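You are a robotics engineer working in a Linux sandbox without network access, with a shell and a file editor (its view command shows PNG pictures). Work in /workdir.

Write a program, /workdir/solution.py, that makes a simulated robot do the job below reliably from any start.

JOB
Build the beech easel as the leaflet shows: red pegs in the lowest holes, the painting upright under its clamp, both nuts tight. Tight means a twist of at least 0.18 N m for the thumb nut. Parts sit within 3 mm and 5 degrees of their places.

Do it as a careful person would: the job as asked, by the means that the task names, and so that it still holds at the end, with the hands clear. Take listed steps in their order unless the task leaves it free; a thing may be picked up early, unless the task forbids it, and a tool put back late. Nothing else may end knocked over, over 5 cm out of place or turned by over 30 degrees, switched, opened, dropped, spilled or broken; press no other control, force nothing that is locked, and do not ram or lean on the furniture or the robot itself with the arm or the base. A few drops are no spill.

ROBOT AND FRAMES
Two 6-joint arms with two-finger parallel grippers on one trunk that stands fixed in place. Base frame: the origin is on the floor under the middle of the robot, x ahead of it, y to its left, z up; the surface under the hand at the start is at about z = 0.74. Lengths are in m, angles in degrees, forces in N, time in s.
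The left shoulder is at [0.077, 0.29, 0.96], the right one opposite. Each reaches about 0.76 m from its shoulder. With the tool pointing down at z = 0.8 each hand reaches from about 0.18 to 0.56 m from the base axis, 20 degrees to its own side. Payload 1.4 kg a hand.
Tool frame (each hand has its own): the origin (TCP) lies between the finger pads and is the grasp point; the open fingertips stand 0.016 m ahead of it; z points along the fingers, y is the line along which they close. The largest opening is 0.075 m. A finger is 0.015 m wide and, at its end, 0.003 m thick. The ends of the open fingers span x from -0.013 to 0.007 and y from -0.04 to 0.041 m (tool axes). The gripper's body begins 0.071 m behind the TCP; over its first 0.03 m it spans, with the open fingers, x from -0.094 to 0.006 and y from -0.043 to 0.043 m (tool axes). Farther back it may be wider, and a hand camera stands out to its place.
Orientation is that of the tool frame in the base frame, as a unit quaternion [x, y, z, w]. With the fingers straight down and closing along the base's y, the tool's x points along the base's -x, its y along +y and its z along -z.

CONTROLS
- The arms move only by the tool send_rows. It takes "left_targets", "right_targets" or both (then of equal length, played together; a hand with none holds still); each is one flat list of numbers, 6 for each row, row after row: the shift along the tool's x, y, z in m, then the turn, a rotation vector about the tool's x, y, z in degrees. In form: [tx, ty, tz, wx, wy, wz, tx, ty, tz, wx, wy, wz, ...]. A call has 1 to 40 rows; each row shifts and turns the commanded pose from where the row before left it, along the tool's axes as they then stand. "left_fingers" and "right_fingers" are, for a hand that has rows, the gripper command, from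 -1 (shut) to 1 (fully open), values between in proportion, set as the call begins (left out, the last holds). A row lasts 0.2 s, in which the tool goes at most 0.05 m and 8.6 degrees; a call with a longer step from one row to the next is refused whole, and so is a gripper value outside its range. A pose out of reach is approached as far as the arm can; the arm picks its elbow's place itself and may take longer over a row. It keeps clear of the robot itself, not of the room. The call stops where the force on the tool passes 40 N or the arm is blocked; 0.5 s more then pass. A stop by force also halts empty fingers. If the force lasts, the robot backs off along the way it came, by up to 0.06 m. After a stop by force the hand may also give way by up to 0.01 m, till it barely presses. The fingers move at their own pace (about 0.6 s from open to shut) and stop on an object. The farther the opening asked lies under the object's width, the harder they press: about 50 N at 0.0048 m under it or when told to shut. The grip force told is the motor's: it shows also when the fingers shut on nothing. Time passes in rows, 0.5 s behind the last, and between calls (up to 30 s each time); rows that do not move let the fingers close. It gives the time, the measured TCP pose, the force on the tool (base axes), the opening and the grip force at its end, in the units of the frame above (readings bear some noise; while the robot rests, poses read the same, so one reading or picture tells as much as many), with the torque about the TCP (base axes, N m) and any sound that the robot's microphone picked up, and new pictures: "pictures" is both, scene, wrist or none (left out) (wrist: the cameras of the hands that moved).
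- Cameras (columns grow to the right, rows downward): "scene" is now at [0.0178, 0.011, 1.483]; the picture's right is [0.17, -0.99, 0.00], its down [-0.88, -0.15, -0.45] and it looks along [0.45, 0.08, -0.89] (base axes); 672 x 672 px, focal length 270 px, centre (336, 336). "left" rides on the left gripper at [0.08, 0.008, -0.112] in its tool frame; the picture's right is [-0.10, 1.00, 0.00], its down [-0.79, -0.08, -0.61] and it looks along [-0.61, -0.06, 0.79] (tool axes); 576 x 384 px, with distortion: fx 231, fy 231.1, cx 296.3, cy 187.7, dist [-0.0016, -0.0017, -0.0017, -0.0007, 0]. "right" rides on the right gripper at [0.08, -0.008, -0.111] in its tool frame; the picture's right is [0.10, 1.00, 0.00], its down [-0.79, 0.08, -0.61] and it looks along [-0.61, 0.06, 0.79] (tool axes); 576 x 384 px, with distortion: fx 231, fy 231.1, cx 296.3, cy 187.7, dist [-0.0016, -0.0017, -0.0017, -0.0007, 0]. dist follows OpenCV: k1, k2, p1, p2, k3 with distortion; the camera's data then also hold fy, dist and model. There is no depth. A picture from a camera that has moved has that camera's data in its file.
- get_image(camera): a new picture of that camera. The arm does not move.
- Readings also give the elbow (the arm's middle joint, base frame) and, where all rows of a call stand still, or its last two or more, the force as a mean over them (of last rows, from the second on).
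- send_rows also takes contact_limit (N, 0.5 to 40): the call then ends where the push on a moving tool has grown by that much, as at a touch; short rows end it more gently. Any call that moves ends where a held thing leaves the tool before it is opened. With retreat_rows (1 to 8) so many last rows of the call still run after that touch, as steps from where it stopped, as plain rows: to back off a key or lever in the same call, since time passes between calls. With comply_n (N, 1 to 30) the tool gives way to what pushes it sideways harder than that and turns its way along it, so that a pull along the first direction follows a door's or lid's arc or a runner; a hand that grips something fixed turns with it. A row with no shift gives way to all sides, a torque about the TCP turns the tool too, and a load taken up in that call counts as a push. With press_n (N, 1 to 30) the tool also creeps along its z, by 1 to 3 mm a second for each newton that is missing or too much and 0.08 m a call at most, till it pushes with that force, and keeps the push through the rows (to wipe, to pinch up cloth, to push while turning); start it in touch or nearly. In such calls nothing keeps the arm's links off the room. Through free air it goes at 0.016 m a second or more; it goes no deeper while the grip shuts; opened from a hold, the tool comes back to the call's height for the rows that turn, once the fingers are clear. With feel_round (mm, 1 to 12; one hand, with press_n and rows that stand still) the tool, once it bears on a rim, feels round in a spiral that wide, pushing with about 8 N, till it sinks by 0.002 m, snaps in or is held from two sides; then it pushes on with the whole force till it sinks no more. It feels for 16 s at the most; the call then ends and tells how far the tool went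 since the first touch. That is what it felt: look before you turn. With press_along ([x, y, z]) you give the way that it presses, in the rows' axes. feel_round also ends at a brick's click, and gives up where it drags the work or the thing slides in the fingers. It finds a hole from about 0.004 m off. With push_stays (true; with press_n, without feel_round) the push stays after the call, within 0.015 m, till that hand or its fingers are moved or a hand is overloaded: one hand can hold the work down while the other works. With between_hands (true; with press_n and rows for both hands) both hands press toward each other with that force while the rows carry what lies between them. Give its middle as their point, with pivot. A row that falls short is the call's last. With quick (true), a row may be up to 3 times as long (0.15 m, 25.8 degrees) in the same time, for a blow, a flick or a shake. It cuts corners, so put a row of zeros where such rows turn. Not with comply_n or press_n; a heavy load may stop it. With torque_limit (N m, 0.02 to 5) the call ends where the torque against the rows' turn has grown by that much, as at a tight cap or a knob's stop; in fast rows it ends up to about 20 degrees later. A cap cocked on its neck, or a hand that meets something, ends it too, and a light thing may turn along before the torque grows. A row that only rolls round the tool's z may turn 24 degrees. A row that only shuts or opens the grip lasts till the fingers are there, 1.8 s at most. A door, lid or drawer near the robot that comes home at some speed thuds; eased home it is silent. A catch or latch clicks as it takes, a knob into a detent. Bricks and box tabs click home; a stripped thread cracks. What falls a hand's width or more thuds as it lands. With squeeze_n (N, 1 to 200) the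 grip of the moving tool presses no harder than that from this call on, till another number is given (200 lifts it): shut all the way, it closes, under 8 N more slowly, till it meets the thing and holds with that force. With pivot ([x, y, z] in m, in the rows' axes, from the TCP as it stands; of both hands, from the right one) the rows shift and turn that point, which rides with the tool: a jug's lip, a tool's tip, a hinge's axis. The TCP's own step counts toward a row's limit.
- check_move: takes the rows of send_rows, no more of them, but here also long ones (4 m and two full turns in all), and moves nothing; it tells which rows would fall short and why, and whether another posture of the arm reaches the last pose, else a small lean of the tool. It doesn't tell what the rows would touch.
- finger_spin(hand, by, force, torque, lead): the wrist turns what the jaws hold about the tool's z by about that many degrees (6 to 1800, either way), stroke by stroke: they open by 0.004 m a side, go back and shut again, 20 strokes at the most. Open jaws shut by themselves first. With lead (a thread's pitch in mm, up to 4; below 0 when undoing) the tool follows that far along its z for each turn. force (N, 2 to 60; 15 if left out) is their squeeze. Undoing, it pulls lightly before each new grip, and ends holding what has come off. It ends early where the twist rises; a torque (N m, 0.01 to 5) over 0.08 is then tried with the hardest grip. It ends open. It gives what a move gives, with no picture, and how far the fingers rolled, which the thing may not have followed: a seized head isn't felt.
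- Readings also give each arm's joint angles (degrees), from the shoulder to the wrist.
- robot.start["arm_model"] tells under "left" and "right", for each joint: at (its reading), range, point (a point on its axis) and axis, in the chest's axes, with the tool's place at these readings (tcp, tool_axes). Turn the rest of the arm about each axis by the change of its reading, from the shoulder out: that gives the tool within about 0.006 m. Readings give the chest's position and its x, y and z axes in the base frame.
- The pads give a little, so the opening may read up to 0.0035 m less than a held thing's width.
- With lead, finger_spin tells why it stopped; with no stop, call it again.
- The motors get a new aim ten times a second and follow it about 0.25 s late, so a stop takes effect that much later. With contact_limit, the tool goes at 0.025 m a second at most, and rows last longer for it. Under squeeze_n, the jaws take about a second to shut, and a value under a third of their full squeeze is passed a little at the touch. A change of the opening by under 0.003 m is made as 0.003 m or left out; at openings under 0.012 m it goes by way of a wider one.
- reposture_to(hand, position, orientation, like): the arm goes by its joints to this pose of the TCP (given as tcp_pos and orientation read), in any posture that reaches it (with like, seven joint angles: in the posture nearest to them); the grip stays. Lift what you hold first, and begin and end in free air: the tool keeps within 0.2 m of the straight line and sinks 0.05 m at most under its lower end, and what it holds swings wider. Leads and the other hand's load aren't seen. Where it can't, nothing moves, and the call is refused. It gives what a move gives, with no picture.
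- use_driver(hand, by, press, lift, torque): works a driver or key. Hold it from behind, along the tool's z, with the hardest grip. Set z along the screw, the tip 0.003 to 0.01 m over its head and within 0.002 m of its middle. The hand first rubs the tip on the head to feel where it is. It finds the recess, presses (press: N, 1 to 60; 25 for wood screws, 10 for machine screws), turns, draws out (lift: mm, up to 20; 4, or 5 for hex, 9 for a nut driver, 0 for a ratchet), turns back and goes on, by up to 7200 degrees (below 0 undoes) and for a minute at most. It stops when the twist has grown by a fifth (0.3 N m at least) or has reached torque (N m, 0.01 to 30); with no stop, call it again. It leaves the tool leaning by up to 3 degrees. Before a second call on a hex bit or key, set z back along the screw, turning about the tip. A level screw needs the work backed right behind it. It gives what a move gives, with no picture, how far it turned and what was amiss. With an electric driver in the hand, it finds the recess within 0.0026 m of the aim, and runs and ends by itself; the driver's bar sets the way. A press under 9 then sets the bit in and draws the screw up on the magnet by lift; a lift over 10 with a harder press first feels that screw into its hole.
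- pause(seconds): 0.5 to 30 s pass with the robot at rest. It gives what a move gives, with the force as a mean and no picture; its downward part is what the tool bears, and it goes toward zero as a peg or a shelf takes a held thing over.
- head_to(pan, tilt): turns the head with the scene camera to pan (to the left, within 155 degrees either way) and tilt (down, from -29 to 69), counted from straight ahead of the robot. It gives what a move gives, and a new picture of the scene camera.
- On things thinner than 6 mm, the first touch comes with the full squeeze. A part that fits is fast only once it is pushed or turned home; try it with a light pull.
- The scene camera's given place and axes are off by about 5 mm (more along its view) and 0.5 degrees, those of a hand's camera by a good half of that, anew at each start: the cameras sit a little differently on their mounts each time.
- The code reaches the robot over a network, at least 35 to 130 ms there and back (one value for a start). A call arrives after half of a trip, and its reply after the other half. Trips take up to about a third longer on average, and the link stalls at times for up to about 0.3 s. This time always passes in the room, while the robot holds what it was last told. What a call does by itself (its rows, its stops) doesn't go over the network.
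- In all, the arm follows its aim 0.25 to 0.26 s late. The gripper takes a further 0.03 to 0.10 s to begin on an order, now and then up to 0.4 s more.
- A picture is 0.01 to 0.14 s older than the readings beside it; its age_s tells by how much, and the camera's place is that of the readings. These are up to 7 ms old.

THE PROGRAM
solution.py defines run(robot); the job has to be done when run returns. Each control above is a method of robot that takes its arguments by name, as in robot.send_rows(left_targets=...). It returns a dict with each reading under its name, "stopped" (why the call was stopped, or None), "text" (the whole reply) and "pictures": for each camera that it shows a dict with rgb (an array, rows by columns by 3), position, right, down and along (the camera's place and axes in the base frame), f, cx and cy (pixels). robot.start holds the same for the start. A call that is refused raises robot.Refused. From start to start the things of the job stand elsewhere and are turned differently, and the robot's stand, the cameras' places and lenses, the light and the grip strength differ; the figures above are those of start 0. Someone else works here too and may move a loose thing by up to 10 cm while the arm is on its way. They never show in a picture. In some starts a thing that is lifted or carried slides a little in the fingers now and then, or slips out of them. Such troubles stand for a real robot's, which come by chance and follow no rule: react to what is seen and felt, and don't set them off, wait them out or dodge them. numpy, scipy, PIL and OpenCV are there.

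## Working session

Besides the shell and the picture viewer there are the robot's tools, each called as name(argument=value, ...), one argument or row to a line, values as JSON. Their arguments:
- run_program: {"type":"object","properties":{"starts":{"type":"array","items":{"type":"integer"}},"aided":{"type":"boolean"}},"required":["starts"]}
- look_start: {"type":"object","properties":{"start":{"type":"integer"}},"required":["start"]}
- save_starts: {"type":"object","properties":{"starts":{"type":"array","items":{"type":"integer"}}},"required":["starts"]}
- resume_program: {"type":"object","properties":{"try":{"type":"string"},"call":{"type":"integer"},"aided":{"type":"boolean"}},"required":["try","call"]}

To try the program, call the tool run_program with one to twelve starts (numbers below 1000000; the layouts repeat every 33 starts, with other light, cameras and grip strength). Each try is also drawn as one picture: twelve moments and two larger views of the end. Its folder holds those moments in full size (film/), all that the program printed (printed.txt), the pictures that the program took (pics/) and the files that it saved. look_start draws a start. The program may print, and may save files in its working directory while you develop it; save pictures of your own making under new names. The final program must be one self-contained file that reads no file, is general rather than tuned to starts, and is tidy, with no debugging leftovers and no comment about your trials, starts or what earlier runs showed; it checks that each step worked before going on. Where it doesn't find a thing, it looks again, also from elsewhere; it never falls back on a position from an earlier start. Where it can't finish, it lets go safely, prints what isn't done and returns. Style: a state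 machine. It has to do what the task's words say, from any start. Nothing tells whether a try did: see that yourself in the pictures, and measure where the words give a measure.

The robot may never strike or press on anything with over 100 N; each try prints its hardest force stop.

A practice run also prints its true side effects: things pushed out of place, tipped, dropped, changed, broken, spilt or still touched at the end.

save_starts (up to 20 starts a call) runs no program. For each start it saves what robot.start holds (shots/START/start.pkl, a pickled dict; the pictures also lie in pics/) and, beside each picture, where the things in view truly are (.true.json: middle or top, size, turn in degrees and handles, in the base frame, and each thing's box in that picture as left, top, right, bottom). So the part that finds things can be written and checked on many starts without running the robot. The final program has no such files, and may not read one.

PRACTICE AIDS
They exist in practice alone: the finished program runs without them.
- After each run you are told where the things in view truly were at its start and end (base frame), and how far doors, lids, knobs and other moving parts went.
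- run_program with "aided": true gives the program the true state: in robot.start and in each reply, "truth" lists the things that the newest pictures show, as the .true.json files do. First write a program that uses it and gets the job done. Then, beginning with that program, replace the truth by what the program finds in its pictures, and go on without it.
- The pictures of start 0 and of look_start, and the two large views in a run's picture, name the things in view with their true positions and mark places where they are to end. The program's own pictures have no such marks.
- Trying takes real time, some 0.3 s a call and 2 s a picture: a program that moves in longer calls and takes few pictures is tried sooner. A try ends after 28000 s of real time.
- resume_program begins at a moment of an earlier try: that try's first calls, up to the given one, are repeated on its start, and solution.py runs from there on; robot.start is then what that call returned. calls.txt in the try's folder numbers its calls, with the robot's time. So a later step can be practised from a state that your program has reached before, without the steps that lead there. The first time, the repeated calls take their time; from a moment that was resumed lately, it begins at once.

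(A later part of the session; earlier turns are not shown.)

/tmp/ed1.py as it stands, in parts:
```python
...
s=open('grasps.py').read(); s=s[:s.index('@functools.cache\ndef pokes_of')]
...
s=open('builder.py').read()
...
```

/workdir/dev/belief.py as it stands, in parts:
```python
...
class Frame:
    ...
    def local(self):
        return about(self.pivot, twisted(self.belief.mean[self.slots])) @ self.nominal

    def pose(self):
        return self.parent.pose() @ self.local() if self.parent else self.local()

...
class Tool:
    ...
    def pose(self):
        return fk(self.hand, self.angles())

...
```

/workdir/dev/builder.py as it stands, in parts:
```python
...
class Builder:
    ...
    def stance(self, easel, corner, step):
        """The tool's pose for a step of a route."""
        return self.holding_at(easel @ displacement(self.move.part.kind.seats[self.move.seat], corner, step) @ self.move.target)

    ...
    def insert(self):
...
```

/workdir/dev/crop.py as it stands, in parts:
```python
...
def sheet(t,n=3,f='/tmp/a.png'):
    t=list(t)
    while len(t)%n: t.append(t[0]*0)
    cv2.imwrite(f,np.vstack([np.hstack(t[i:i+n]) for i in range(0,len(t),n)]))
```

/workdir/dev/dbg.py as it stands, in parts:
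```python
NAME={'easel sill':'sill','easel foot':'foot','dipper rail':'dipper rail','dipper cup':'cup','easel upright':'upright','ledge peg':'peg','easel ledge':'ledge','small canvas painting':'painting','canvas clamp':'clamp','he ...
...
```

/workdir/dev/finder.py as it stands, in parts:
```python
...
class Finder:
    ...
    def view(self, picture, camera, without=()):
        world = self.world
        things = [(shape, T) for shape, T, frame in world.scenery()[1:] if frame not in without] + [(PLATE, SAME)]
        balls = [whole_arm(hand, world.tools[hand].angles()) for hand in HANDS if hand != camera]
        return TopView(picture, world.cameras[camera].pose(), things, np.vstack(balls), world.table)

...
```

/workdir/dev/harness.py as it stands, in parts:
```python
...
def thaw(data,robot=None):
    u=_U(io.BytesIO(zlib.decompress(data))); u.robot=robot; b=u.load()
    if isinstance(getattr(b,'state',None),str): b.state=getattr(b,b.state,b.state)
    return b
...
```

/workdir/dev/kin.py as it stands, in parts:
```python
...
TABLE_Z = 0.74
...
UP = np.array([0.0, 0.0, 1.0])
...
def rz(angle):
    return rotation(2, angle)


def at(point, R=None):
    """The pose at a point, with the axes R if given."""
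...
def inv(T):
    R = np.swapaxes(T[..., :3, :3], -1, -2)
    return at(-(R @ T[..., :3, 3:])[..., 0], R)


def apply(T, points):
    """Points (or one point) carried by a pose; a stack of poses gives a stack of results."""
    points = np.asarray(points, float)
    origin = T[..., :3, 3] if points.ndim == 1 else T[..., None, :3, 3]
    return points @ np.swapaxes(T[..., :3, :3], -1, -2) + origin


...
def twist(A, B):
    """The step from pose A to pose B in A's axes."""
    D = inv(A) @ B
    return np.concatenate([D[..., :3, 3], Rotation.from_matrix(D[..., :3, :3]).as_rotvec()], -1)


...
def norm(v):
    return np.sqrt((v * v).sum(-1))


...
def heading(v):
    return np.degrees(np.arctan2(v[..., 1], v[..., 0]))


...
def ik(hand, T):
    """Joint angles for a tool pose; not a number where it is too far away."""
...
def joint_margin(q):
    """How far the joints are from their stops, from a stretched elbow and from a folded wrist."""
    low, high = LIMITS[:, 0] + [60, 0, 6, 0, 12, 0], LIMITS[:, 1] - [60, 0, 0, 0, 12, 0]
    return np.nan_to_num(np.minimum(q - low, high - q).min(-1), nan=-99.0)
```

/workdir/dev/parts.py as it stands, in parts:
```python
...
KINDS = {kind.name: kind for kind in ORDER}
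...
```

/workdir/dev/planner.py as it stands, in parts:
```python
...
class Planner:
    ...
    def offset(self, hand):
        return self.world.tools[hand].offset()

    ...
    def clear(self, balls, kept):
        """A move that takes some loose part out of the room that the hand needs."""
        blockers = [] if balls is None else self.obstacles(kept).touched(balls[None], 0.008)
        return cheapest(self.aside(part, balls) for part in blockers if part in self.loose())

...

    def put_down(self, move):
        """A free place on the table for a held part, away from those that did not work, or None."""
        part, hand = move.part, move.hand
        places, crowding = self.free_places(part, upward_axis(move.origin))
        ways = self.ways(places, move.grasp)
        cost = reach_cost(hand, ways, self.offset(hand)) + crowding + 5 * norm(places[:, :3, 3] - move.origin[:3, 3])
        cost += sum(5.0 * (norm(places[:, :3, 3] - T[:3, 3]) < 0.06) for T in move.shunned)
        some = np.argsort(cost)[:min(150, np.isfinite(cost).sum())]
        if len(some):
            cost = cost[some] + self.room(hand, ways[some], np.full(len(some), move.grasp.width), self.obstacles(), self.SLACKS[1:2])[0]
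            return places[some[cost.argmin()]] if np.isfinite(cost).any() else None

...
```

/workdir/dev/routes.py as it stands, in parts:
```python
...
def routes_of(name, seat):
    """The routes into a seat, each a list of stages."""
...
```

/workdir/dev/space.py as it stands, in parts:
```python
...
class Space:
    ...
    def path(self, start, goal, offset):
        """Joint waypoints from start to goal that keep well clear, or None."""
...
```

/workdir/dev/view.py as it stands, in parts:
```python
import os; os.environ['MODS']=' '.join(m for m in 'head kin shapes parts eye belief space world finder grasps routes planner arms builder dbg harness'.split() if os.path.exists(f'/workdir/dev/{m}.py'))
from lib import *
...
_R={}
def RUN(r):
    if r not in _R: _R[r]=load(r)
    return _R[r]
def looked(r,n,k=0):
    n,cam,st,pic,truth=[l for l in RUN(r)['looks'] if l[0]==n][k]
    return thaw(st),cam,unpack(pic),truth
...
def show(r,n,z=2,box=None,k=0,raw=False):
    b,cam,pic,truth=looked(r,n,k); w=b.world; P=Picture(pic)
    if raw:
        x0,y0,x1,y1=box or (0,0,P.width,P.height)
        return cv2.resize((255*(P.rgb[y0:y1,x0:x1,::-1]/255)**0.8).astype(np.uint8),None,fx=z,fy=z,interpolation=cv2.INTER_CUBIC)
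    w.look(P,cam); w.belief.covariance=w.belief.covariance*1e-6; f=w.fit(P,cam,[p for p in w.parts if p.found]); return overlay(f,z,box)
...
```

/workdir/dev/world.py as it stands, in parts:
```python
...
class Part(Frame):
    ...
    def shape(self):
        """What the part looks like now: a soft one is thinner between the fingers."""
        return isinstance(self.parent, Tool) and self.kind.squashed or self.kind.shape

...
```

```bash
cd /workdir; cat > /tmp/t62.py <<'E'
import sys; sys.path.insert(0,'/workdir/dev')
from view import *
for r,ns in (('053_start113',(441,443)),('053_start82',None)):
    M=RUN(r)['marks']
    if ns is None: ns=[[k[0] for k in M if k[1]=='put_down'][-1]]; print([k for k in M if k[1]=='put_down'])
    for k in [k for k in M if k[0] in ns and k[1] in ('offer','put_down')]:
        b=thaw(M[k]); m=b.move; w=b.world
        print(r,k,'grip dev',(twist(m.grasp.poses,inv(m.part.local()))*[1000,1000,1000,57.3,57.3,57.3]).round(1),'grasp',m.grasp.poses.round(3)[:3].tolist(), 'origin',m.origin[:3,3].round(3), 'shunned',len(m.shunned))
        print('  put_down plain',b.planner.put_down(m) is not None)
        if k[1]=='offer':
            tool,easel=w.tools[m.hand],b.planner.easel()
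            for route in routes_of(m.part.kind.name,m.seat):
                poses=np.array([b.stance(easel,s.corner,st) for s in route for st in s.steps]); q=ik(m.hand,poses); print('   ',joint_margin(q-tool.offset()).round(1),q[0].round(0))
E
python3 /tmp/t62.py; python3 dev/view.py 053_start113 435 441; cp /tmp/a.png /tmp/b.png; python3 dev/view.py 053_start101 608 609 612 613
```

```text
053_start113 (441, 'offer') grip dev [  7.8  -0.   -3.    1.  -14.    0.6] grasp [[0.0, -1.0, 0.0, 0.0], [-0.766, 0.0, 0.643, -0.019], [-0.643, 0.0, -0.766, 0.011]] origin [0.406 0.075 0.748] shunned 0
  put_down plain True
    [11.3 12.4 12.9 13.3  4.9 -8.8] [ 32.   6. 163. -33. 102. -54.]
    [11.4 12.5 13.  13.3  4.9 -8.8] [ 31.   6. 163. -33. 102. -54.]
    [11.3 12.4 12.9 13.2  4.9 -8.8] [ 32.   6. 163. -33. 103. -54.]
    [  2.3   2.4   3.4   4.3 -13.4 -18.2] [  0.  36. 171. -84.  48. -74.]
    [  6.8   7.9   8.3   8.5  -7.  -16.8] [ 46.  34. 167. -79. 132. -27.]
053_start113 (443, 'put_down') grip dev [  7.8  -0.   -3.    1.  -14.    0.6] grasp [[0.0, -1.0, 0.0, 0.0], [-0.766, 0.0, 0.643, -0.019], [-0.643, 0.0, -0.766, 0.011]] origin [0.406 0.075 0.748] shunned 0
  put_down plain True
[(1205, 'put_down'), (1208, 'put_down'), (1210, 'put_down'), (1212, 'put_down'), (1214, 'put_down'), (1216, 'put_down'), (1218, 'put_down'), (1220, 'put_down')]
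053_start82 (1220, 'put_down') grip dev [  0.    0.    0.   -4.  -29.7   2. ] grasp [[0.0, 1.0, 0.0, -0.0], [0.966, 0.0, -0.259, 0.007], [-0.259, 0.0, -0.966, 0.018]] origin [ 0.237 -0.038  0.74 ] shunned 0
  put_down plain False
```

View /tmp/b.png

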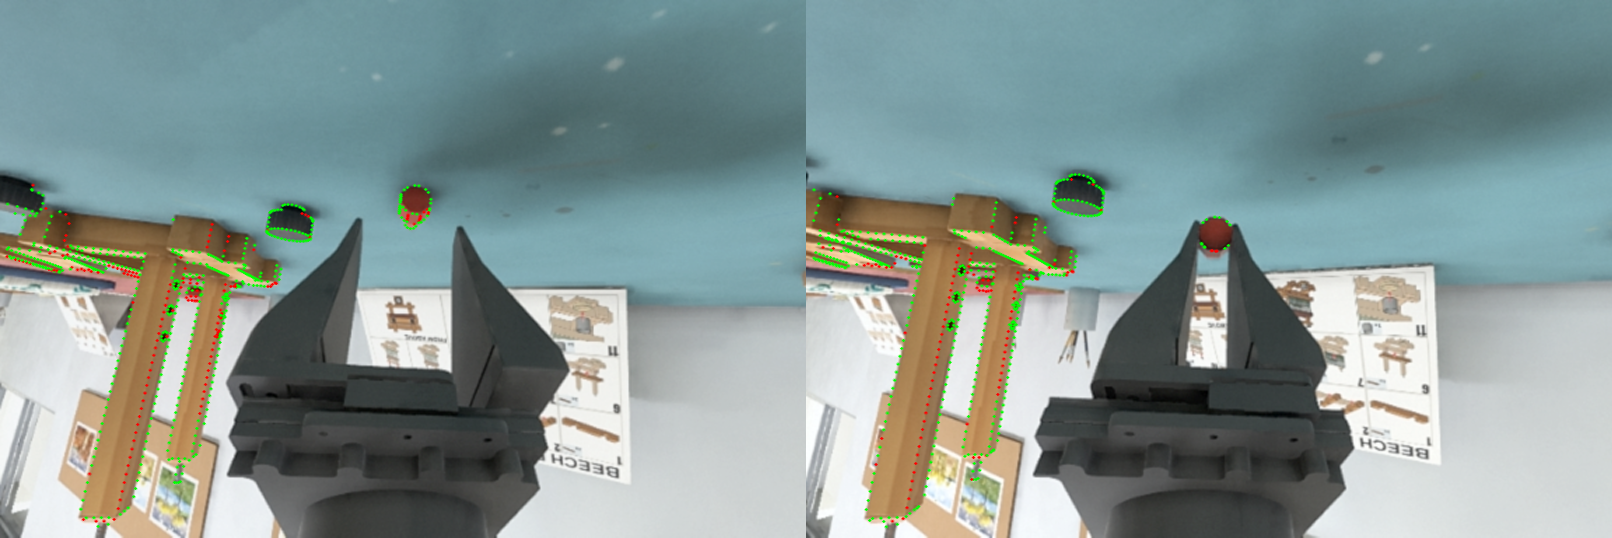

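View /tmp/a.png

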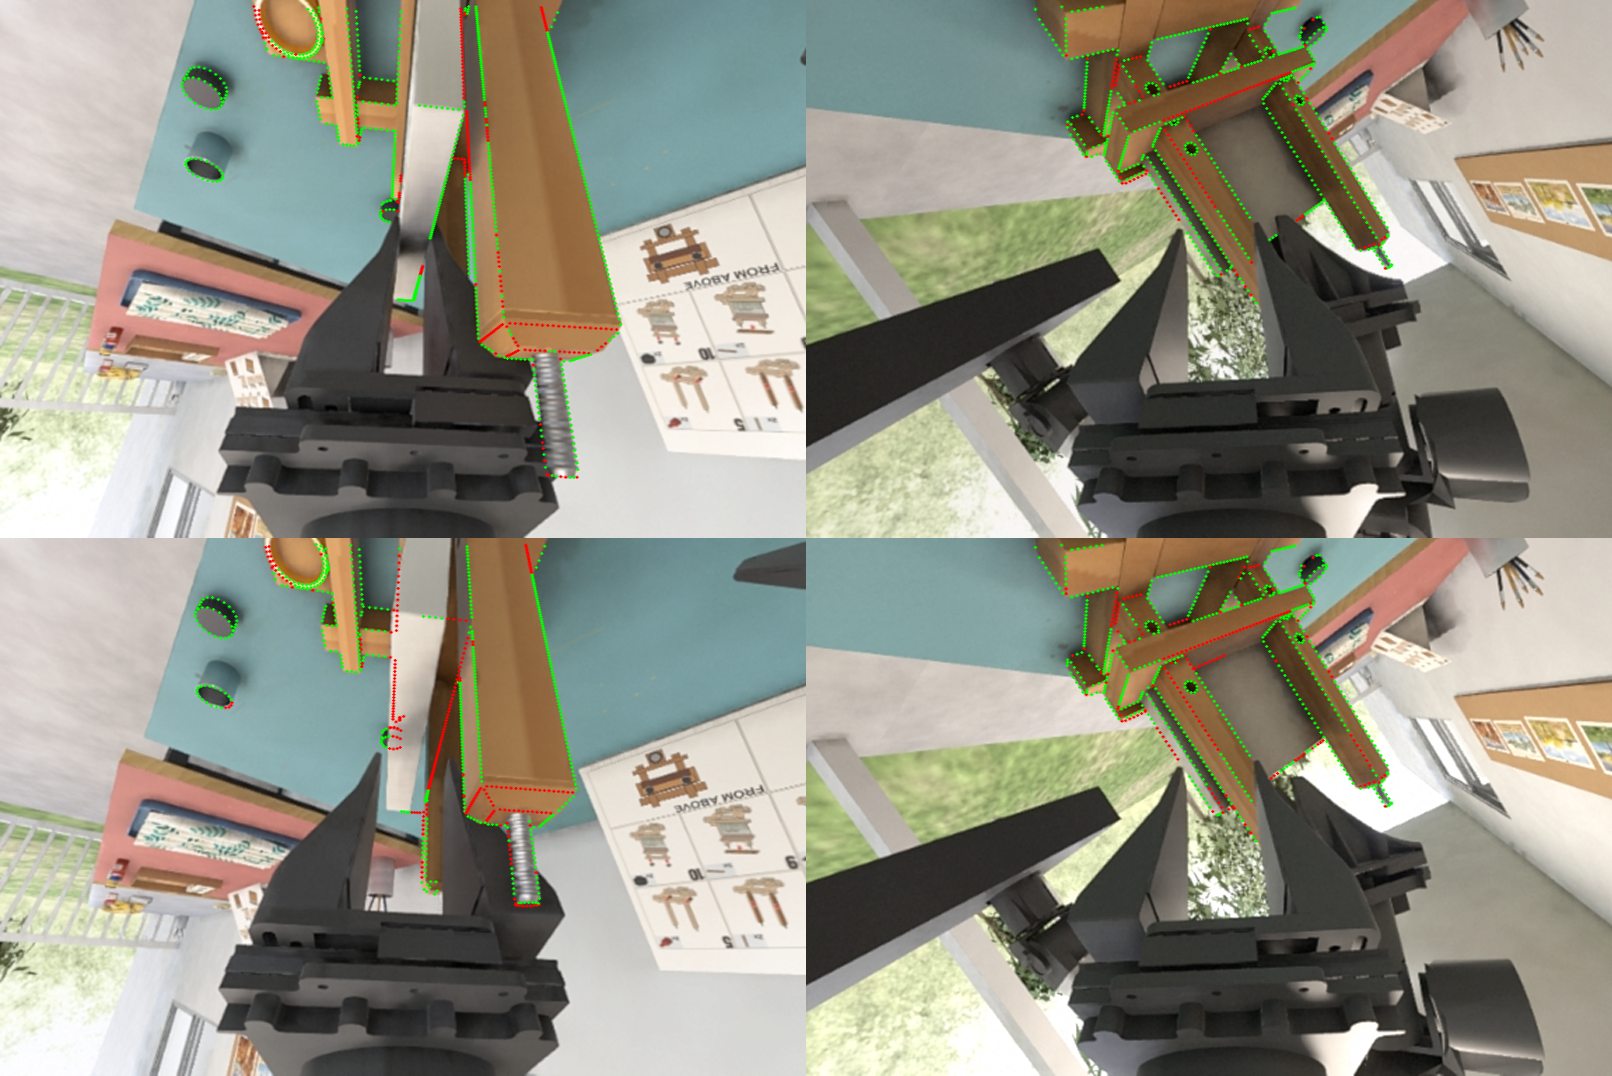

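```bash
cd /workdir; awk '/fit the nut/{c++} c>=2' runs/053_start82/out.txt | grep -v "^#.*\(insert\|align\|offer\)" | cut -c1-150 | head -90
```

```text
Right hand: fit the nut.
#1072 2808s approach nut right seat 1
  look#1076 nut:0.46 err [-3.8  2.2 -2.5] sill [-13.  -4.   0.]
  look#1077 nut:0.45 err [-3.8  2.2 -2.5] sill [-13.  -4.   0.]
#1077 2833s take nut right seat 1
  settle 3.4 2.5 2.2 1.6 [ 1.   0.5  1.  -0.4  0.4  0.2]
  look#1083 nut:0.27 err [-3.5  2.  -3.8] sill [-13.  -4.   0.]
  look#1085 nut:0.32 err [ 0.1  1.5 -4.1] sill [-13.  -4.  -0.]
#1085 2855s look_on nut right seat 1
  eye2#1087  err [-0.  -0.8 -2.5] sill [-13.  -4.  -0.]
  look#1089 nut:0.34 err [ 0.7 -1.  -2.2] sill [-13.  -4.  -0.]
  eye2#1090  err [-0.  -1.6 -2.3] sill [-13.  -4.  -0.]
   #1091 r0 0 0 12.2 / 0 0 0  at -0.1 0.1 12.7 / -1.2 -0 0.3  F 1 1 1
  look#1092 nut:0.32 err [ 0.1 -1.4 -2. ] sill [-13.  -4.  -0.]
  eye2#1093  err [ 0.1 -1.4 -1.9] sill [-13.  -4.  -0.]
   #1093 r0 0 0 12.2 / 0 0 0  at -0.2 -0.1 13.1 / -2.1 -0 0.2  F 1 1 1
   #1094 r0 0 0 4 / 0 0 0  at 0.1 0.1 8.6 / -2.5 0.4 0.1  F -2 -3 -1
  look#1095 nut:0.30 err [ 0.3 -1.1 -2.6] sill [-12.  -5.  -0.]
  eye2#1096 nut:0.38 err [ 0.2 -1.1 -2.7] sill [-12.  -5.  -0.]
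   #1096 r0 SEEN h=9.5  at 0.1 0.4 9.5 / -3.1 0.3 0.2  F -2 -2 -2
#1096 2878s withdraw nut right seat 1
  look#1099 nut:0.35 err [-0.4 -1.  -2.5] sill [-12.  -5.  -0.]
  eye2#1100  err [-0.3 -1.1 -2.4] sill [-12.  -5.  -0.]
   #1101 r1 0 0 12.2 / 0 0 0  at 0.2 0.1 14 / -0 0 2.5  F 0 1 1
  look#1102 nut:0.37 err [-0.3 -1.3 -2.1] sill [-12.  -5.  -0.]
  eye2#1103  err [-0.3 -1.3 -2.1] sill [-12.  -5.  -0.]
   #1104 r1 0 0 12.2 / 0 0 0  at 0.1 -0.5 13.7 / -0.5 -0.2 2.2  F 1 1 0
   #1105 r1 0 0 4 / 0 0 0  at 0.8 0.6 9.1 / -0.9 0.3 2.4  F -1 0 1
  look#1106 nut:0.31 err [-0.3 -1.5 -2.4] sill [-12.  -4.  -0.]
  eye2#1107  err [-0.2 -1.3 -2.4] sill [-12.  -4.  -0.]
   #1107 r1 SEEN h=9.7  at 0.9 0.4 9.7 / -1 0.1 2.2  F -0 -1 0
#1107 2894s withdraw nut right seat 1
#1108 2897s look_on nut right seat 1
  eye2#1109  err [ 0.7  0.  -0.6] sill [-12.  -4.  -0.]
  look#1111 nut:0.35 err [-0.9 -1.4 -2.3] sill [-12.  -4.  -0.]
  eye2#1112  err [-0.9 -1.4 -2.5] sill [-12.  -4.  -0.]
   #1115 r2 1.2 0 12.2 / 0 0 0  at 1.2 -0.3 13 / -0.6 0.3 1.6  F 2 0 1
  look#1116 nut:0.35 err [-0.2 -1.2 -2.1] sill [-12.  -4.  -0.]
  eye2#1117  err [-0.2 -1.1 -2.2] sill [-12.  -4.  -0.]
   #1119 r2 1.2 0 12.2 / 0 0 0  at 1.1 0.2 12.6 / -0.8 -0.1 2.7  F 0 1 -0
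   #1120 r2 1.2 0 4 / 0 0 0  at 0.7 1 8.8 / -1.1 0.2 2.9  F -0 -0 2
  look#1121 nut:0.31 err [-0.5 -0.7 -2.5] sill [-12.  -3.  -0.]
  eye2#1122  err [-0.5 -0.7 -2.5] sill [-12.  -4.  -0.]
   #1122 r2 SEEN h=9.5  at 1.7 0.3 9.5 / -1.1 0.1 2.7  F -0 -1 1
#1122 2922s withdraw nut right seat 1
  look#1125 nut:0.37 err [-0.6 -0.5 -1.8] sill [-12.  -4.  -0.]
  eye2#1126  err [-0.5 -0.5 -2. ] sill [-12.  -4.  -0.]
   #1127 r3 -0.6 1 12.2 / 0 0 0  at -0.3 0.8 13.9 / -0.3 0.3 -0.8  F 0 0 0
  look#1128 nut:0.38 err [-0.5 -1.2 -2.7] sill [-12.  -4.  -0.]
  eye2#1129  err [-0.5 -1.1 -2.8] sill [-12.  -4.  -0.]
   #1131 r3 -0.6 1 12.2 / 0 0 0  at -0.5 0.7 14.1 / -0.3 0.3 -0.3  F -1 -1 -0
   #1132 r3 -0.6 1 4 / 0 0 0  at 0.2 1.7 8.9 / -0.7 0.7 -0.3  F -1 -2 1
  look#1133 nut:0.34 err [ 0.1 -1.6 -2.1] sill [-12.  -4.  -0.]
  eye2#1134  err [ 0.1 -1.3 -2.2] sill [-12.  -4.  -0.]
   #1134 r3 SEEN h=9.7  at -0.2 1.4 9.7 / -0.7 0.6 -0.4  F -1 -1 0
#1134 2940s withdraw nut right seat 1
#1135 2943s look_on nut right seat 1
  eye2#1136  err [0.  2.2 0.1] sill [-12.  -4.  -0.]
  look#1138 upri:0.26 nut:0.31 err [-0.1 -1.  -2.7] sill [-12.  -4.  -0.]
  eye2#1139  err [ 0.3  1.9 -0.7] sill [-12.  -4.  -0.]
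   #1140 r4 -0.6 -1 12.2 / 0 0 0  at -0.7 -0.6 10.3 / 0.5 0.3 -1.8  F -1 -1 -2
  look#1141 upri:0.23 nut:0.37 err [-0.2  3.3 -0.1] sill [-12.  -4.  -0.]
  eye2#1142  err [-0.1  3.2 -0. ] sill [-12.  -4.  -0.]
   #1145 r4 -0.6 -1 12.2 / 0 0 0  at -0.8 -1.1 10.8 / 0.8 0.1 -1  F -1 -2 -2
   #1146 r4 -0.6 -1 4 / 0 0 0  at -0.8 -0.1 9.2 / 0.7 0.2 -1  F -1 -0 2
  look#1147 upri:0.31 nut:0.37 err [-0.2  4.2 -0.1] sill [-13.  -6.  -0.]
  eye2#1148  err [ 0.1  2.8 -0.3] sill [-12.  -5.  -0.]
   #1148 r4 SEEN h=9.7  at -0.7 1.5 9.7 / 0.5 0.3 -0.9  F 0 1 2
#1148 2965s withdraw nut right seat 1
  look#1151 upri:0.31 nut:0.34 err [-0.2  3.4 -0.2] sill [-12.  -5.  -0.]
  eye2#1152  err [-0.1  3.2 -0.2] sill [-12.  -4.  -0.]
   #1155 r5 0.6 1 12.2 / 0 0 0  at 0.8 1.2 10.7 / -0.3 0.5 1.2  F 1 1 -0
  look#1156 upri:0.33 nut:0.37 err [-0.4  2.8 -0.3] sill [-12.  -4.  -0.]
  eye2#1157  err [-0.3  2.8 -0.3] sill [-12.  -4.  -0.]
   #1159 r5 0.6 1 12.2 / 0 0 0  at 0.7 0.7 10.9 / -0.3 0.6 -0.4  F -0 -0 -0
   #1160 r5 0.6 1 4 / 0 0 0  at 1.8 1.2 9 / -0.4 0.7 -0.4  F 0 0 2
  look#1161 upri:0.33 nut:0.32 err [-0.9  3.4 -0.4] sill [-12.  -5.  -0.]
  eye2#1162  err [-0.7  2.5 -0.4] sill [-12.  -4.  -0.]
   #1162 r5 SEEN h=9.7  at 1.8 2.4 9.7 / -0.3 0.6 -0.5  F 0 -0 1
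#1162 2987s withdraw nut right seat 1
#1163 2991s look_on nut right seat 1
  eye2#1164 upri:0.23 err [-0.8  3.2  0.3] sill [-12.  -4.  -0.]
  look#1166 upri:0.24 nut:0.35 err [-0.2  2.7 -0.4] sill [-12.  -4.  -0.]
  eye2#1167 upri:0.26 err [-0.1  2.7  0.6] sill [-12.  -4.  -0.]
   #1169 r6 -1.2 0 12.2 / 0 0 0  at -1 -0 13.1 / 0 -0 -0.4  F 2 3 1
  look#1170 upri:0.26 nut:0.34 err [0.  3.3 0.2] sill [-12.  -4.  -0.]
  eye2#1171 upri:0.24 err [0.1 3.2 0.2] sill [-12.  -4.  -0.]
   #1171 r6 -1.2 0 12.2 / 0 0 0  at -1.3 0 13.2 / 0.1 -0 -0.3  F 2 3 1
   #1172 r6 -1.2 0 4 / 0 0 0  at -0.2 0.6 10.6 / -0 0.1 -0.3  F -2 -1 -1
  look#1173 upri:0.21 nut:0.31 err [-0.2  2.2  0.3] sill [-11.  -5.  -0.]
```

```bash
cd /workdir; cat > /tmp/t63.py <<'E'
import sys; sys.path.insert(0,'/workdir/dev')
from view import *
import view
for r in sys.argv[1:]:
    R=RUN(r); marks=sorted(R['marks']); b=thaw(R['marks'][marks[-1]]); E0=b.world.sill.pose(); last={}; S=None; out=[]
    for n,name,kw,rep in R['log']:
        T=rep.get('truth') or []
        s=[t for t in T if t['name']=='easel sill']
        if not s: continue
        yaw=s[0]['yaw']; yaw+=180*(math.cos(math.radians(yaw-heading(E0[:3,0])))<0)
        E=at(np.array(s[0]['centre'])*[1,1,0]+UP*TABLE_Z)@rz(yaw)
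        for t in T:
            if NAME.get(t['name'])=='peg':
                ds=[(apply(inv(E),t['centre'])-apply(x,KINDS['peg'].shape.middle))*1000 for x in KINDS['peg'].seats]; k=int(norm(ds[1])<norm(ds[0])); d=ds[k]
                if norm(d)<30 and (k not in last or abs(d[1]-last[k])>2.4):
                    st=[m for m in marks if m[0]<n][-1]; last[k]=d[1]; out.append('#%d %s %s p%d:%.0f'%(n,rep.get('time_s') and int(rep['time_s']),st[1],k,d[1]))
    print(r,' | '.join(out)); view._R.clear()
E
(python3 /tmp/t63.py 053_start75 053_start90 053_start112 > /tmp/o1.txt 2>&1 &) ; python3 /tmp/t63.py 053_start102 053_start103 053_start88; sleep 2; cat /tmp/o1.txt; grep -c FORCED runs/053*/out.txt
```

```text
053_start102 #608 1350 align p0:-29 | #610 1355 insert p0:-25 | #612 1358 insert p0:-22 | #620 1369 insert p0:-20 | #623 1374 insert p0:-17 | #625 1380 insert p0:-12 | #628 1386 slide p0:-7 | #668 1496 poke p0:-2 | #669 1497 poke p0:2 | #703 1619 align p1:-28 | #705 1624 insert p1:-24 | #714 1638 insert p1:-21 | #716 1642 insert p1:-18 | #718 1647 insert p1:-14 | #719 1650 insert p0:-1 | #719 1650 insert p1:-11 | #722 1657 slide p1:2 | #773 1776 slide p1:-1 | #1069 2601 screw p1:-3 | #1077 2619 screw p0:-3 | #1159 2803 screw p1:-6 | #1190 2872 screw p0:-6 | #1206 2897 screw p1:-9 | #1231 2932 regrip p0:-9 | #1236 2943 screw p1:-11 | #1259 2976 screw p0:-12 | #1259 2976 screw p1:-15 | #1284 3030 poke p0:-15 | #1359 3255 poke p0:-10 | #1375 3317 poke p0:2 | #1388 3367 poke p0:-1 | #1420 3481 poke p1:-11 | #1437 3542 poke p1:-4 | #1497 3687 regrip p0:-5 | #1520 3738 screw p1:-7 | #1554 3810 screw p1:-10 | #1562 3825 regrip p0:-8 | #1575 3853 regrip p1:-13 | #1606 3918 screw p0:-11 | #1637 3971 screw p0:-14 | #1646 3981 regrip p1:-16 | #1723 4156 poke p0:-18 | #1729 4182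 poke p0:-15
053_start103 #422 1055 align p1:-28 | #424 1059 insert p1:-22 | #432 1070 insert p1:-19 | #435 1077 insert p1:-14 | #436 1080 insert p1:-8 | #439 1088 slide p1:-0 | #474 1209 align p0:-26 | #476 1213 insert p0:-22 | #480 1219 insert p0:-19 | #485 1230 insert p0:-13 | #488 1235 slide p0:1 | #832 2143 regrip p1:-3 | #900 2273 screw p1:-6 | #933 2342 poke p1:-2 | #947 2386 poke p1:2 | #1007 2545 screw p1:-1 | #1223 3003 poke p1:2
053_start88 #452 1090 insert p1:-24 | #457 1098 insert p1:-19 | #460 1105 insert p1:-15 | #461 1108 insert p1:-8 | #464 1114 slide p1:1 | #497 1209 align p0:-27 | #499 1213 insert p0:-22 | #506 1224 insert p0:-19 | #508 1229 insert p0:-15 | #509 1232 insert p0:-8 | #512 1237 slide p0:1 | #801 2008 regrip p0:-2 | #827 2089 screw p1:-2 | #970 2434 insert p1:1 | #1033 2585 screw p1:-2 | #1132 2778 screw p1:-5 | #1146 2820 poke p0:-4 | #1162 2870 poke p1:1 | #1175 2912 poke p0:-1 | #1189 2955 poke p0:1
053_start75 #436 1074 align p1:-26 | #438 1078 insert p1:-22 | #439 1080 insert p1:-24 | #444 1087 insert p1:-20 | #447 1092 insert p1:-16 | #449 1097 insert p1:-7 | #452 1103 slide p1:1 | #487 1206 insert p0:-23 | #490 1210 insert p0:-20 | #493 1215 insert p0:-16 | #495 1221 insert p0:-8 | #498 1226 slide p0:2 | #568 1382 release p1:-1 | #568 1382 release p0:-1 | #1154 2827 poke p0:2
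053_start90 #451 1142 align p1:-26 | #459 1155 insert p1:-23 | #460 1157 insert p1:-19 | #463 1162 insert p1:-16 | #465 1168 insert p1:-10 | #468 1174 slide p1:-2 | #492 1246 insert p0:-23 | #500 1258 insert p0:-19 | #503 1263 insert p0:-16 | #505 1270 insert p0:-9 | #508 1274 slide p0:1 | #743 1928 poke p1:2 | #780 2029 regrip p1:-0 | #785 2043 screw p0:-1 | #841 2179 screw p1:-3 | #869 2246 screw p0:-4 | #919 2325 screw p1:-6 | #938 2375 poke p0:-1 | #953 2421 poke p0:2 | #955 2426 poke p1:-9 | #977 2500 poke p0:-1 | #980 2506 poke p1:-6 | #981 2508 poke p1:2 | #1028 2631 regrip p1:-1 | #1058 2705 regrip p0:-3 | #1124 2851 regrip p1:-4 | #1126 2858 regrip p0:-6 | #1173 2956 poke p1:-6 | #1176 2962 poke p0:2 | #1193 3011 drag p0:-1 | #1236 3148 poke p1:1
053_start112 #590 1603 align p0:-26 | #592 1608 insert p0:-19 | #593 1610 insert p0:-23 | #602 1625 insert p0:-18 | #607 1636 insert p0:-11 | #610 1641 slide p0:1 | #646 1761 align p1:-29 | #648 1766 insert p1:-24 | #652 1771 insert p1:-20 | #655 1779 insert p1:-14 | #656 1782 insert p1:-10 | #659 1788 slide p1:1 | #915 2521 withdraw p1:-1 | #968 2658 poke p1:2 | #971 2668 poke p1:-1 | #1079 2970 drag p1:-3 | #1133 3113 regrip p1:-6 | #1210 3299 poke p1:2 | #1276 3470 screw p1:-1 | #1349 3646 screw p1:-4 | #1447 3827 screw p1:-6 | #1485 3958 poke p1:3
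runs/053_start101/out.txt:0
runs/053_start102/out.txt:2
runs/053_start103/out.txt:2
runs/053_start104/out.txt:2
runs/053_start111/out.txt:2
runs/053_start112/out.txt:2
runs/053_start113/out.txt:0
runs/053_start75/out.txt:0
runs/053_start82/out.txt:0
runs/053_start88/out.txt:0
runs/053_start90/out.txt:0
runs/053_start99/out.txt:2
```

```bash
cd /workdir; cat > /tmp/t64.py <<'E'
import sys; sys.path.insert(0,'/workdir/dev')
from view import *
r='053_start82'
sheet([show(r,n,4,(200,90,400,220),raw=raw) for n in (1077,1083,1096) for raw in (True,False)][:4]+[show(r,1096,1.39,(0,0,576,374)),show(r,1092,4,(200,90,400,220),raw=True)],2)
for n in (1076,1077,1083):
    b,cam,pic,truth=looked(r,n); print([ (np.round(t['centre'],4),t.get('tilt'),t.get('size')) for t in truth if 'nut' in t['name']], b.move.part.upset)
E
python3 /tmp/t64.py; grep -n "def hollow" -A22 dev/finder.py; grep -n "def review" -A22 dev/finder.py; grep -n "Trouble\|hand:" runs/053_start82/out.txt | head -50
```

```text
237:    def hollow(self, picture, camera, part):
238-        """Whether a nut shows the dark spot of its thread on top."""
239-        across, into = np.arange(-6, 7) * MM, inv(self.world.cameras[camera].pose())
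240-        spots = part.middle() + np.stack(np.broadcast_arrays(across[:, None], across, part.kind.shape.middle[2]), -1).reshape(-1, 1, 3)
241-        hole, hub = [picture.sample(picture.project(apply(into, spots + apply(rz(np.arange(0, 360, 30)), radius * MM * X)))) @ LUMA
242-                     + 0.2 * picture.dark for radius in (1.2, 5.0)]
243-        return part.kind.name == 'nut' and (hole.mean(1) / np.percentile(hub, 20, axis=1)).min() < 0.5
244-
245-    def review(self, picture, camera, part):
246-        """Decides from close by which way up a round part has come to lie."""
247-        world, kind, middle, options = self.world, part.kind, part.middle(), []
248-        eye, ruled_out = world.cameras[camera].pose()[:3, 3], 1 if self.hollow(picture, camera, part) else -1
249-        for up in [up for up in ways_up(kind) if up[2] != ruled_out]:
250-            for turn in np.arange(0, 360, 360 if abs(up[2]) == 1 else 30):
251-                T = rz(turn) @ resting(kind, up)
252-                spot = eye + (middle - eye) * (eye[2] - apply(T, kind.shape.middle)[2]) / (eye[2] - middle[2])
253-                part.lay(shift(*spot[:2]) @ T, on_table(3, 10 * (abs(up[2]) < 1)))
254-                fit = world.fit(picture, camera, [part])
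255-                options.append((fit.support[part] + 0.05 * (abs(up[2]) == 1), part.nominal, part.spread, fit))
256-        rating, T, doubt, fit = max(options, key=lambda option: option[0])
257-        part.lay(T, doubt)
258-        fit.accept()
259-        part.found, part.upset = rating > 0.3, rating < 0.6
245:    def review(self, picture, camera, part):
246-        """Decides from close by which way up a round part has come to lie."""
247-        world, kind, middle, options = self.world, part.kind, part.middle(), []
248-        eye, ruled_out = world.cameras[camera].pose()[:3, 3], 1 if self.hollow(picture, camera, part) else -1
249-        for up in [up for up in ways_up(kind) if up[2] != ruled_out]:
250-            for turn in np.arange(0, 360, 360 if abs(up[2]) == 1 else 30):
251-                T = rz(turn) @ resting(kind, up)
252-                spot = eye + (middle - eye) * (eye[2] - apply(T, kind.shape.middle)[2]) / (eye[2] - middle[2])
253-                part.lay(shift(*spot[:2]) @ T, on_table(3, 10 * (abs(up[2]) < 1)))
254-                fit = world.fit(picture, camera, [part])
255-                options.append((fit.support[part] + 0.05 * (abs(up[2]) == 1), part.nominal, part.spread, fit))
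256-        rating, T, doubt, fit = max(options, key=lambda option: option[0])
257-        part.lay(T, doubt)
258-        fit.accept()
259-        part.found, part.upset = rating > 0.3, rating < 0.6
260-
261-    def lost(self):
262-        return [part for part in self.world.parts if not part.found]
263-
264-    def find(self, picture, camera):
265-        """Gives the lost parts the places that explain the picture best; tells whether any was found."""
266-        lost, view, options = self.lost(), self.view(picture, camera), []
267-        for kind in dict.fromkeys(part.kind for part in lost):
15:Right hand: move the dipper rail.
27:Right hand: move the ledge.
39:Right hand: move the cup.
51:Right hand: fit the sill.
63:Left hand: move the foot.
75:Right hand: move the clamp.
87:Right hand: fit the foot.
94:Right hand: fit the foot.
102:Trouble: the foot is not rightly between the fingers.
108:Left hand: tip the foot.
122:Right hand: fit the foot.
227:Right hand: move the foot.
239:Right hand: fit the foot.
283:Right hand: fit the dipper rail.
358:Left hand: move the upright.
371:Right hand: fit the upright.
405:Left hand: move the upright.
417:Right hand: fit the upright.
451:Left hand: move the peg.
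457:Left hand: move the peg.
469:Right hand: fit the peg.
506:Left hand: move the peg.
518:Left hand: fit the peg.
555:Right hand: fit the ledge.
634:Left hand: move the painting.
646:Right hand: fit the painting.
680:Right hand: push the painting home.
689:Right hand: fit the clamp.
739:Right hand: push the painting home.
748:Left hand: move the head rail.
760:Right hand: fit the head rail.
791:Right hand: push the peg home.
801:Right hand: push the peg home.
814:Right hand: push the peg home.
824:Right hand: push the peg home.
836:Right hand: fit the nut.
935:Right hand: push the peg home.
945:Right hand: push the peg home.
958:Right hand: push the peg home.
968:Right hand: push the peg home.
980:Left hand: rake the nut.
990:Right hand: fit the nut.
1134:Trouble: the nut does not go in.
1138:Trouble: there is no place to put the nut down.
1141:Trouble: there is no place to put the nut down.
1144:Trouble: there is no place to put the nut down.
1147:Trouble: there is no place to put the nut down.
1150:Trouble: there is no place to put the nut down.
1153:Trouble: there is no place to put the nut down.
1156:Trouble: there is no place to put the nut down.Traceback (most recent call last):
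  File "/tmp/t64.py", line 4, in <module>
    sheet([show(r,n,4,(200,90,400,220),raw=raw) for n in (1077,1083,1096) for raw in (True,False)][:4]+[show(r,1096,1.39,(0,0,576,374)),show(r,1092,4,(200,90,400,220),raw=True)],2)
    ~~~~~^^^^^^^^^^^^^^^^^^^^^^^^^^^^^^^^^^^^^^^^^^^^^^^^^^^^^^^^^^^^^^^^^^^^^^^^^^^^^^^^^^^^^^^^^^^^^^^^^^^^^^^^^^^^^^^^^^^^^^^^^^^^^^^^^^^^^^^^^^^^^^^^^^^^^^^^^^^^^^^^^^^^^^^^^^^
  File "/workdir/dev/crop.py", line 14, in sheet
    cv2.imwrite(f,np.vstack([np.hstack(t[i:i+n]) for i in range(0,len(t),n)]))
                  ~~~~~~~~~^^^^^^^^^^^^^^^^^^^^^^^^^^^^^^^^^^^^^^^^^^^^^^^^^^
    return _nx.concatenate(arrs, 0, dtype=dtype, casting=casting)
           ~~~~~~~~~~~~~~~^^^^^^^^^^^^^^^^^^^^^^^^^^^^^^^^^^^^^^^
ValueError: all the input array dimensions except for the concatenation axis must match exactly, but along dimension 1, the array at index 0 has size 1600 and the array at index 2 has size 1601
```

View /tmp/a.png

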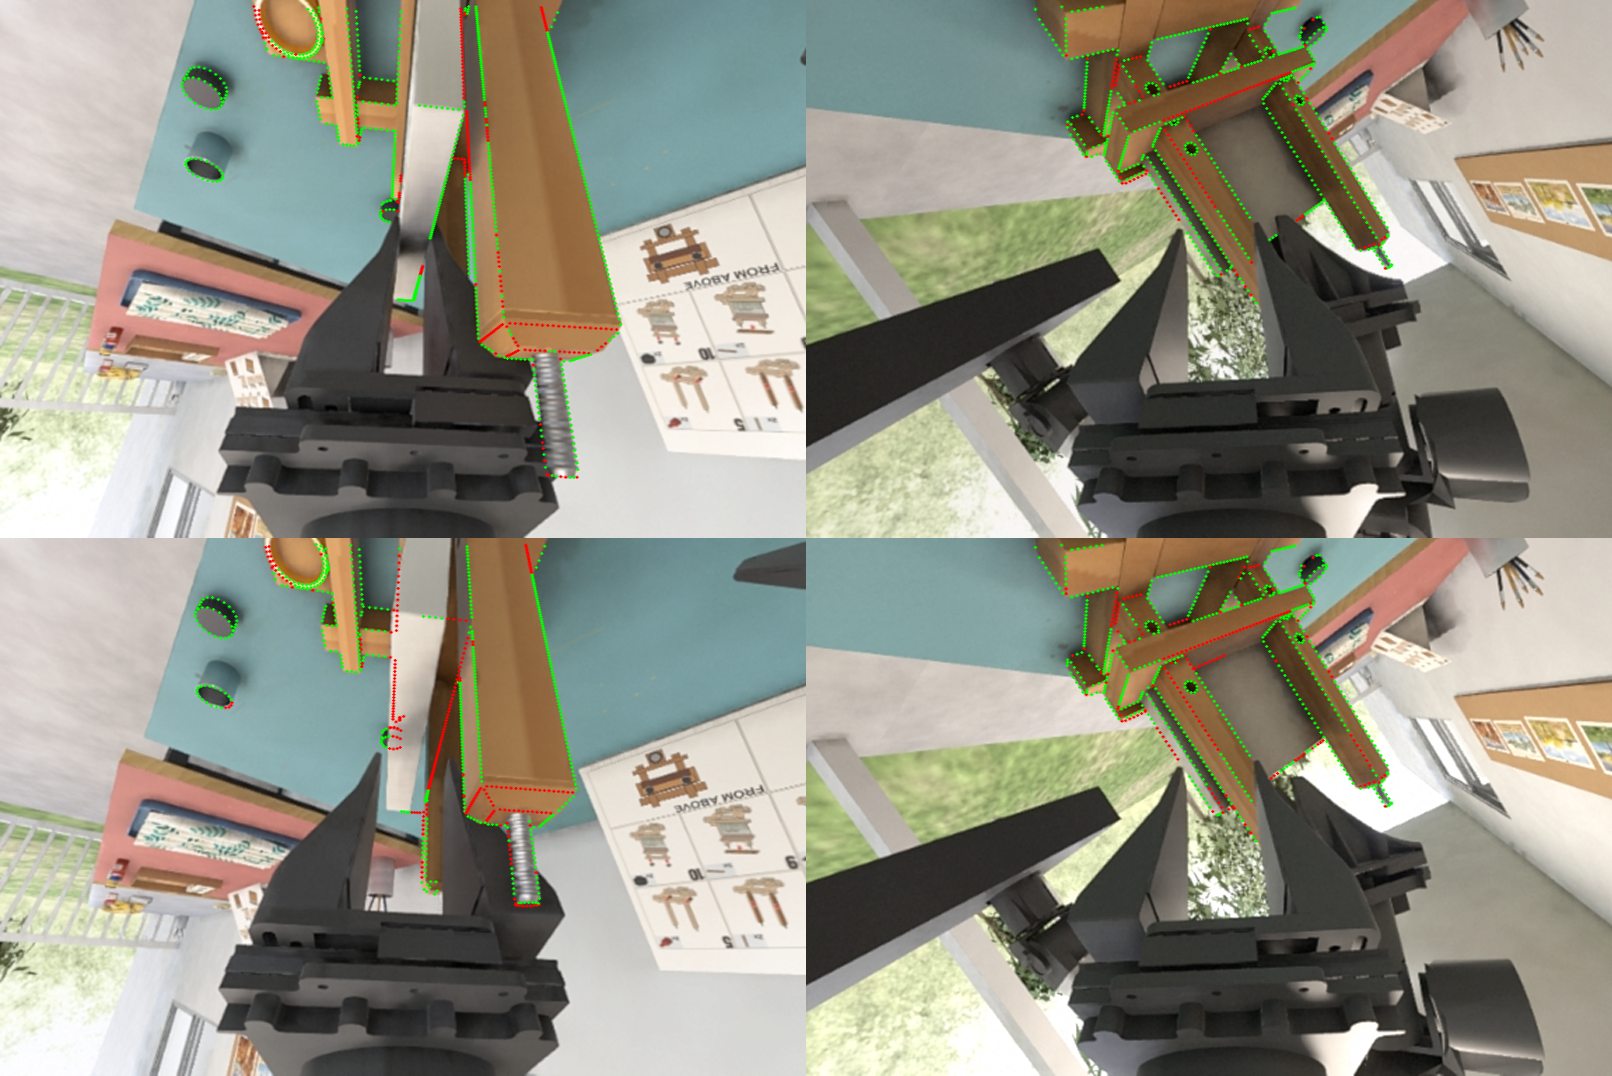

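```bash
cd /workdir; sed -i 's/^sheet(.*/sheet([show(r,n,4,(200,90,400,220),raw=raw) for n in (1077,1083) for raw in (True,False)],2)/' /tmp/t64.py; python3 /tmp/t64.py; sed -n 978,992p runs/053_start82/out.txt | cut -c1-160
```

```text
[(array([ 0.251, -0.04 ,  0.752]), 49, [0.028, 0.028, 0.019]), (array([ 0.404, -0.147,  0.989]), 0, [0.028, 0.028, 0.019])] False
[(array([ 0.251, -0.04 ,  0.752]), 49, [0.028, 0.028, 0.019]), (array([ 0.404, -0.147,  0.989]), 0, [0.028, 0.028, 0.019])] False
[(array([ 0.254, -0.039,  0.79 ]), 49, [0.028, 0.028, 0.019]), (array([ 0.404, -0.147,  0.989]), 0, [0.028, 0.028, 0.019])] False
  look#1061 upri:0.37 peg:0.43 err [-1.2  1.4 -0.1] sill [-13.  -5.   0.]
#1063 2766s choose 
Left hand: rake the nut.
#1064 2778s approach nut left seat None
  look#1065 nut:0.62 err [-1.7  0.5  0.5] sill [-13.  -3.   0.]
  look#1066 nut:0.56 err [-1.1  1.5  0.4] sill [-14.  -3.   0.]
#1066 2786s rake nut left seat None
  settle 2.8 0.8 [-0.6 -0.3 -0.1 -0.   0.3 -0.2]
#1070 2799s search nut left seat None
  eye2#1072  
  find scene nut:0.96@[ 0.24 -0.04] up[0 0 1]
#1072 2808s choose 
Right hand: fit the nut.
#1072 2808s approach nut right seat 1
  look#1076 nut:0.46 err [-3.8  2.2 -2.5] sill [-13.  -4.   0.]
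```

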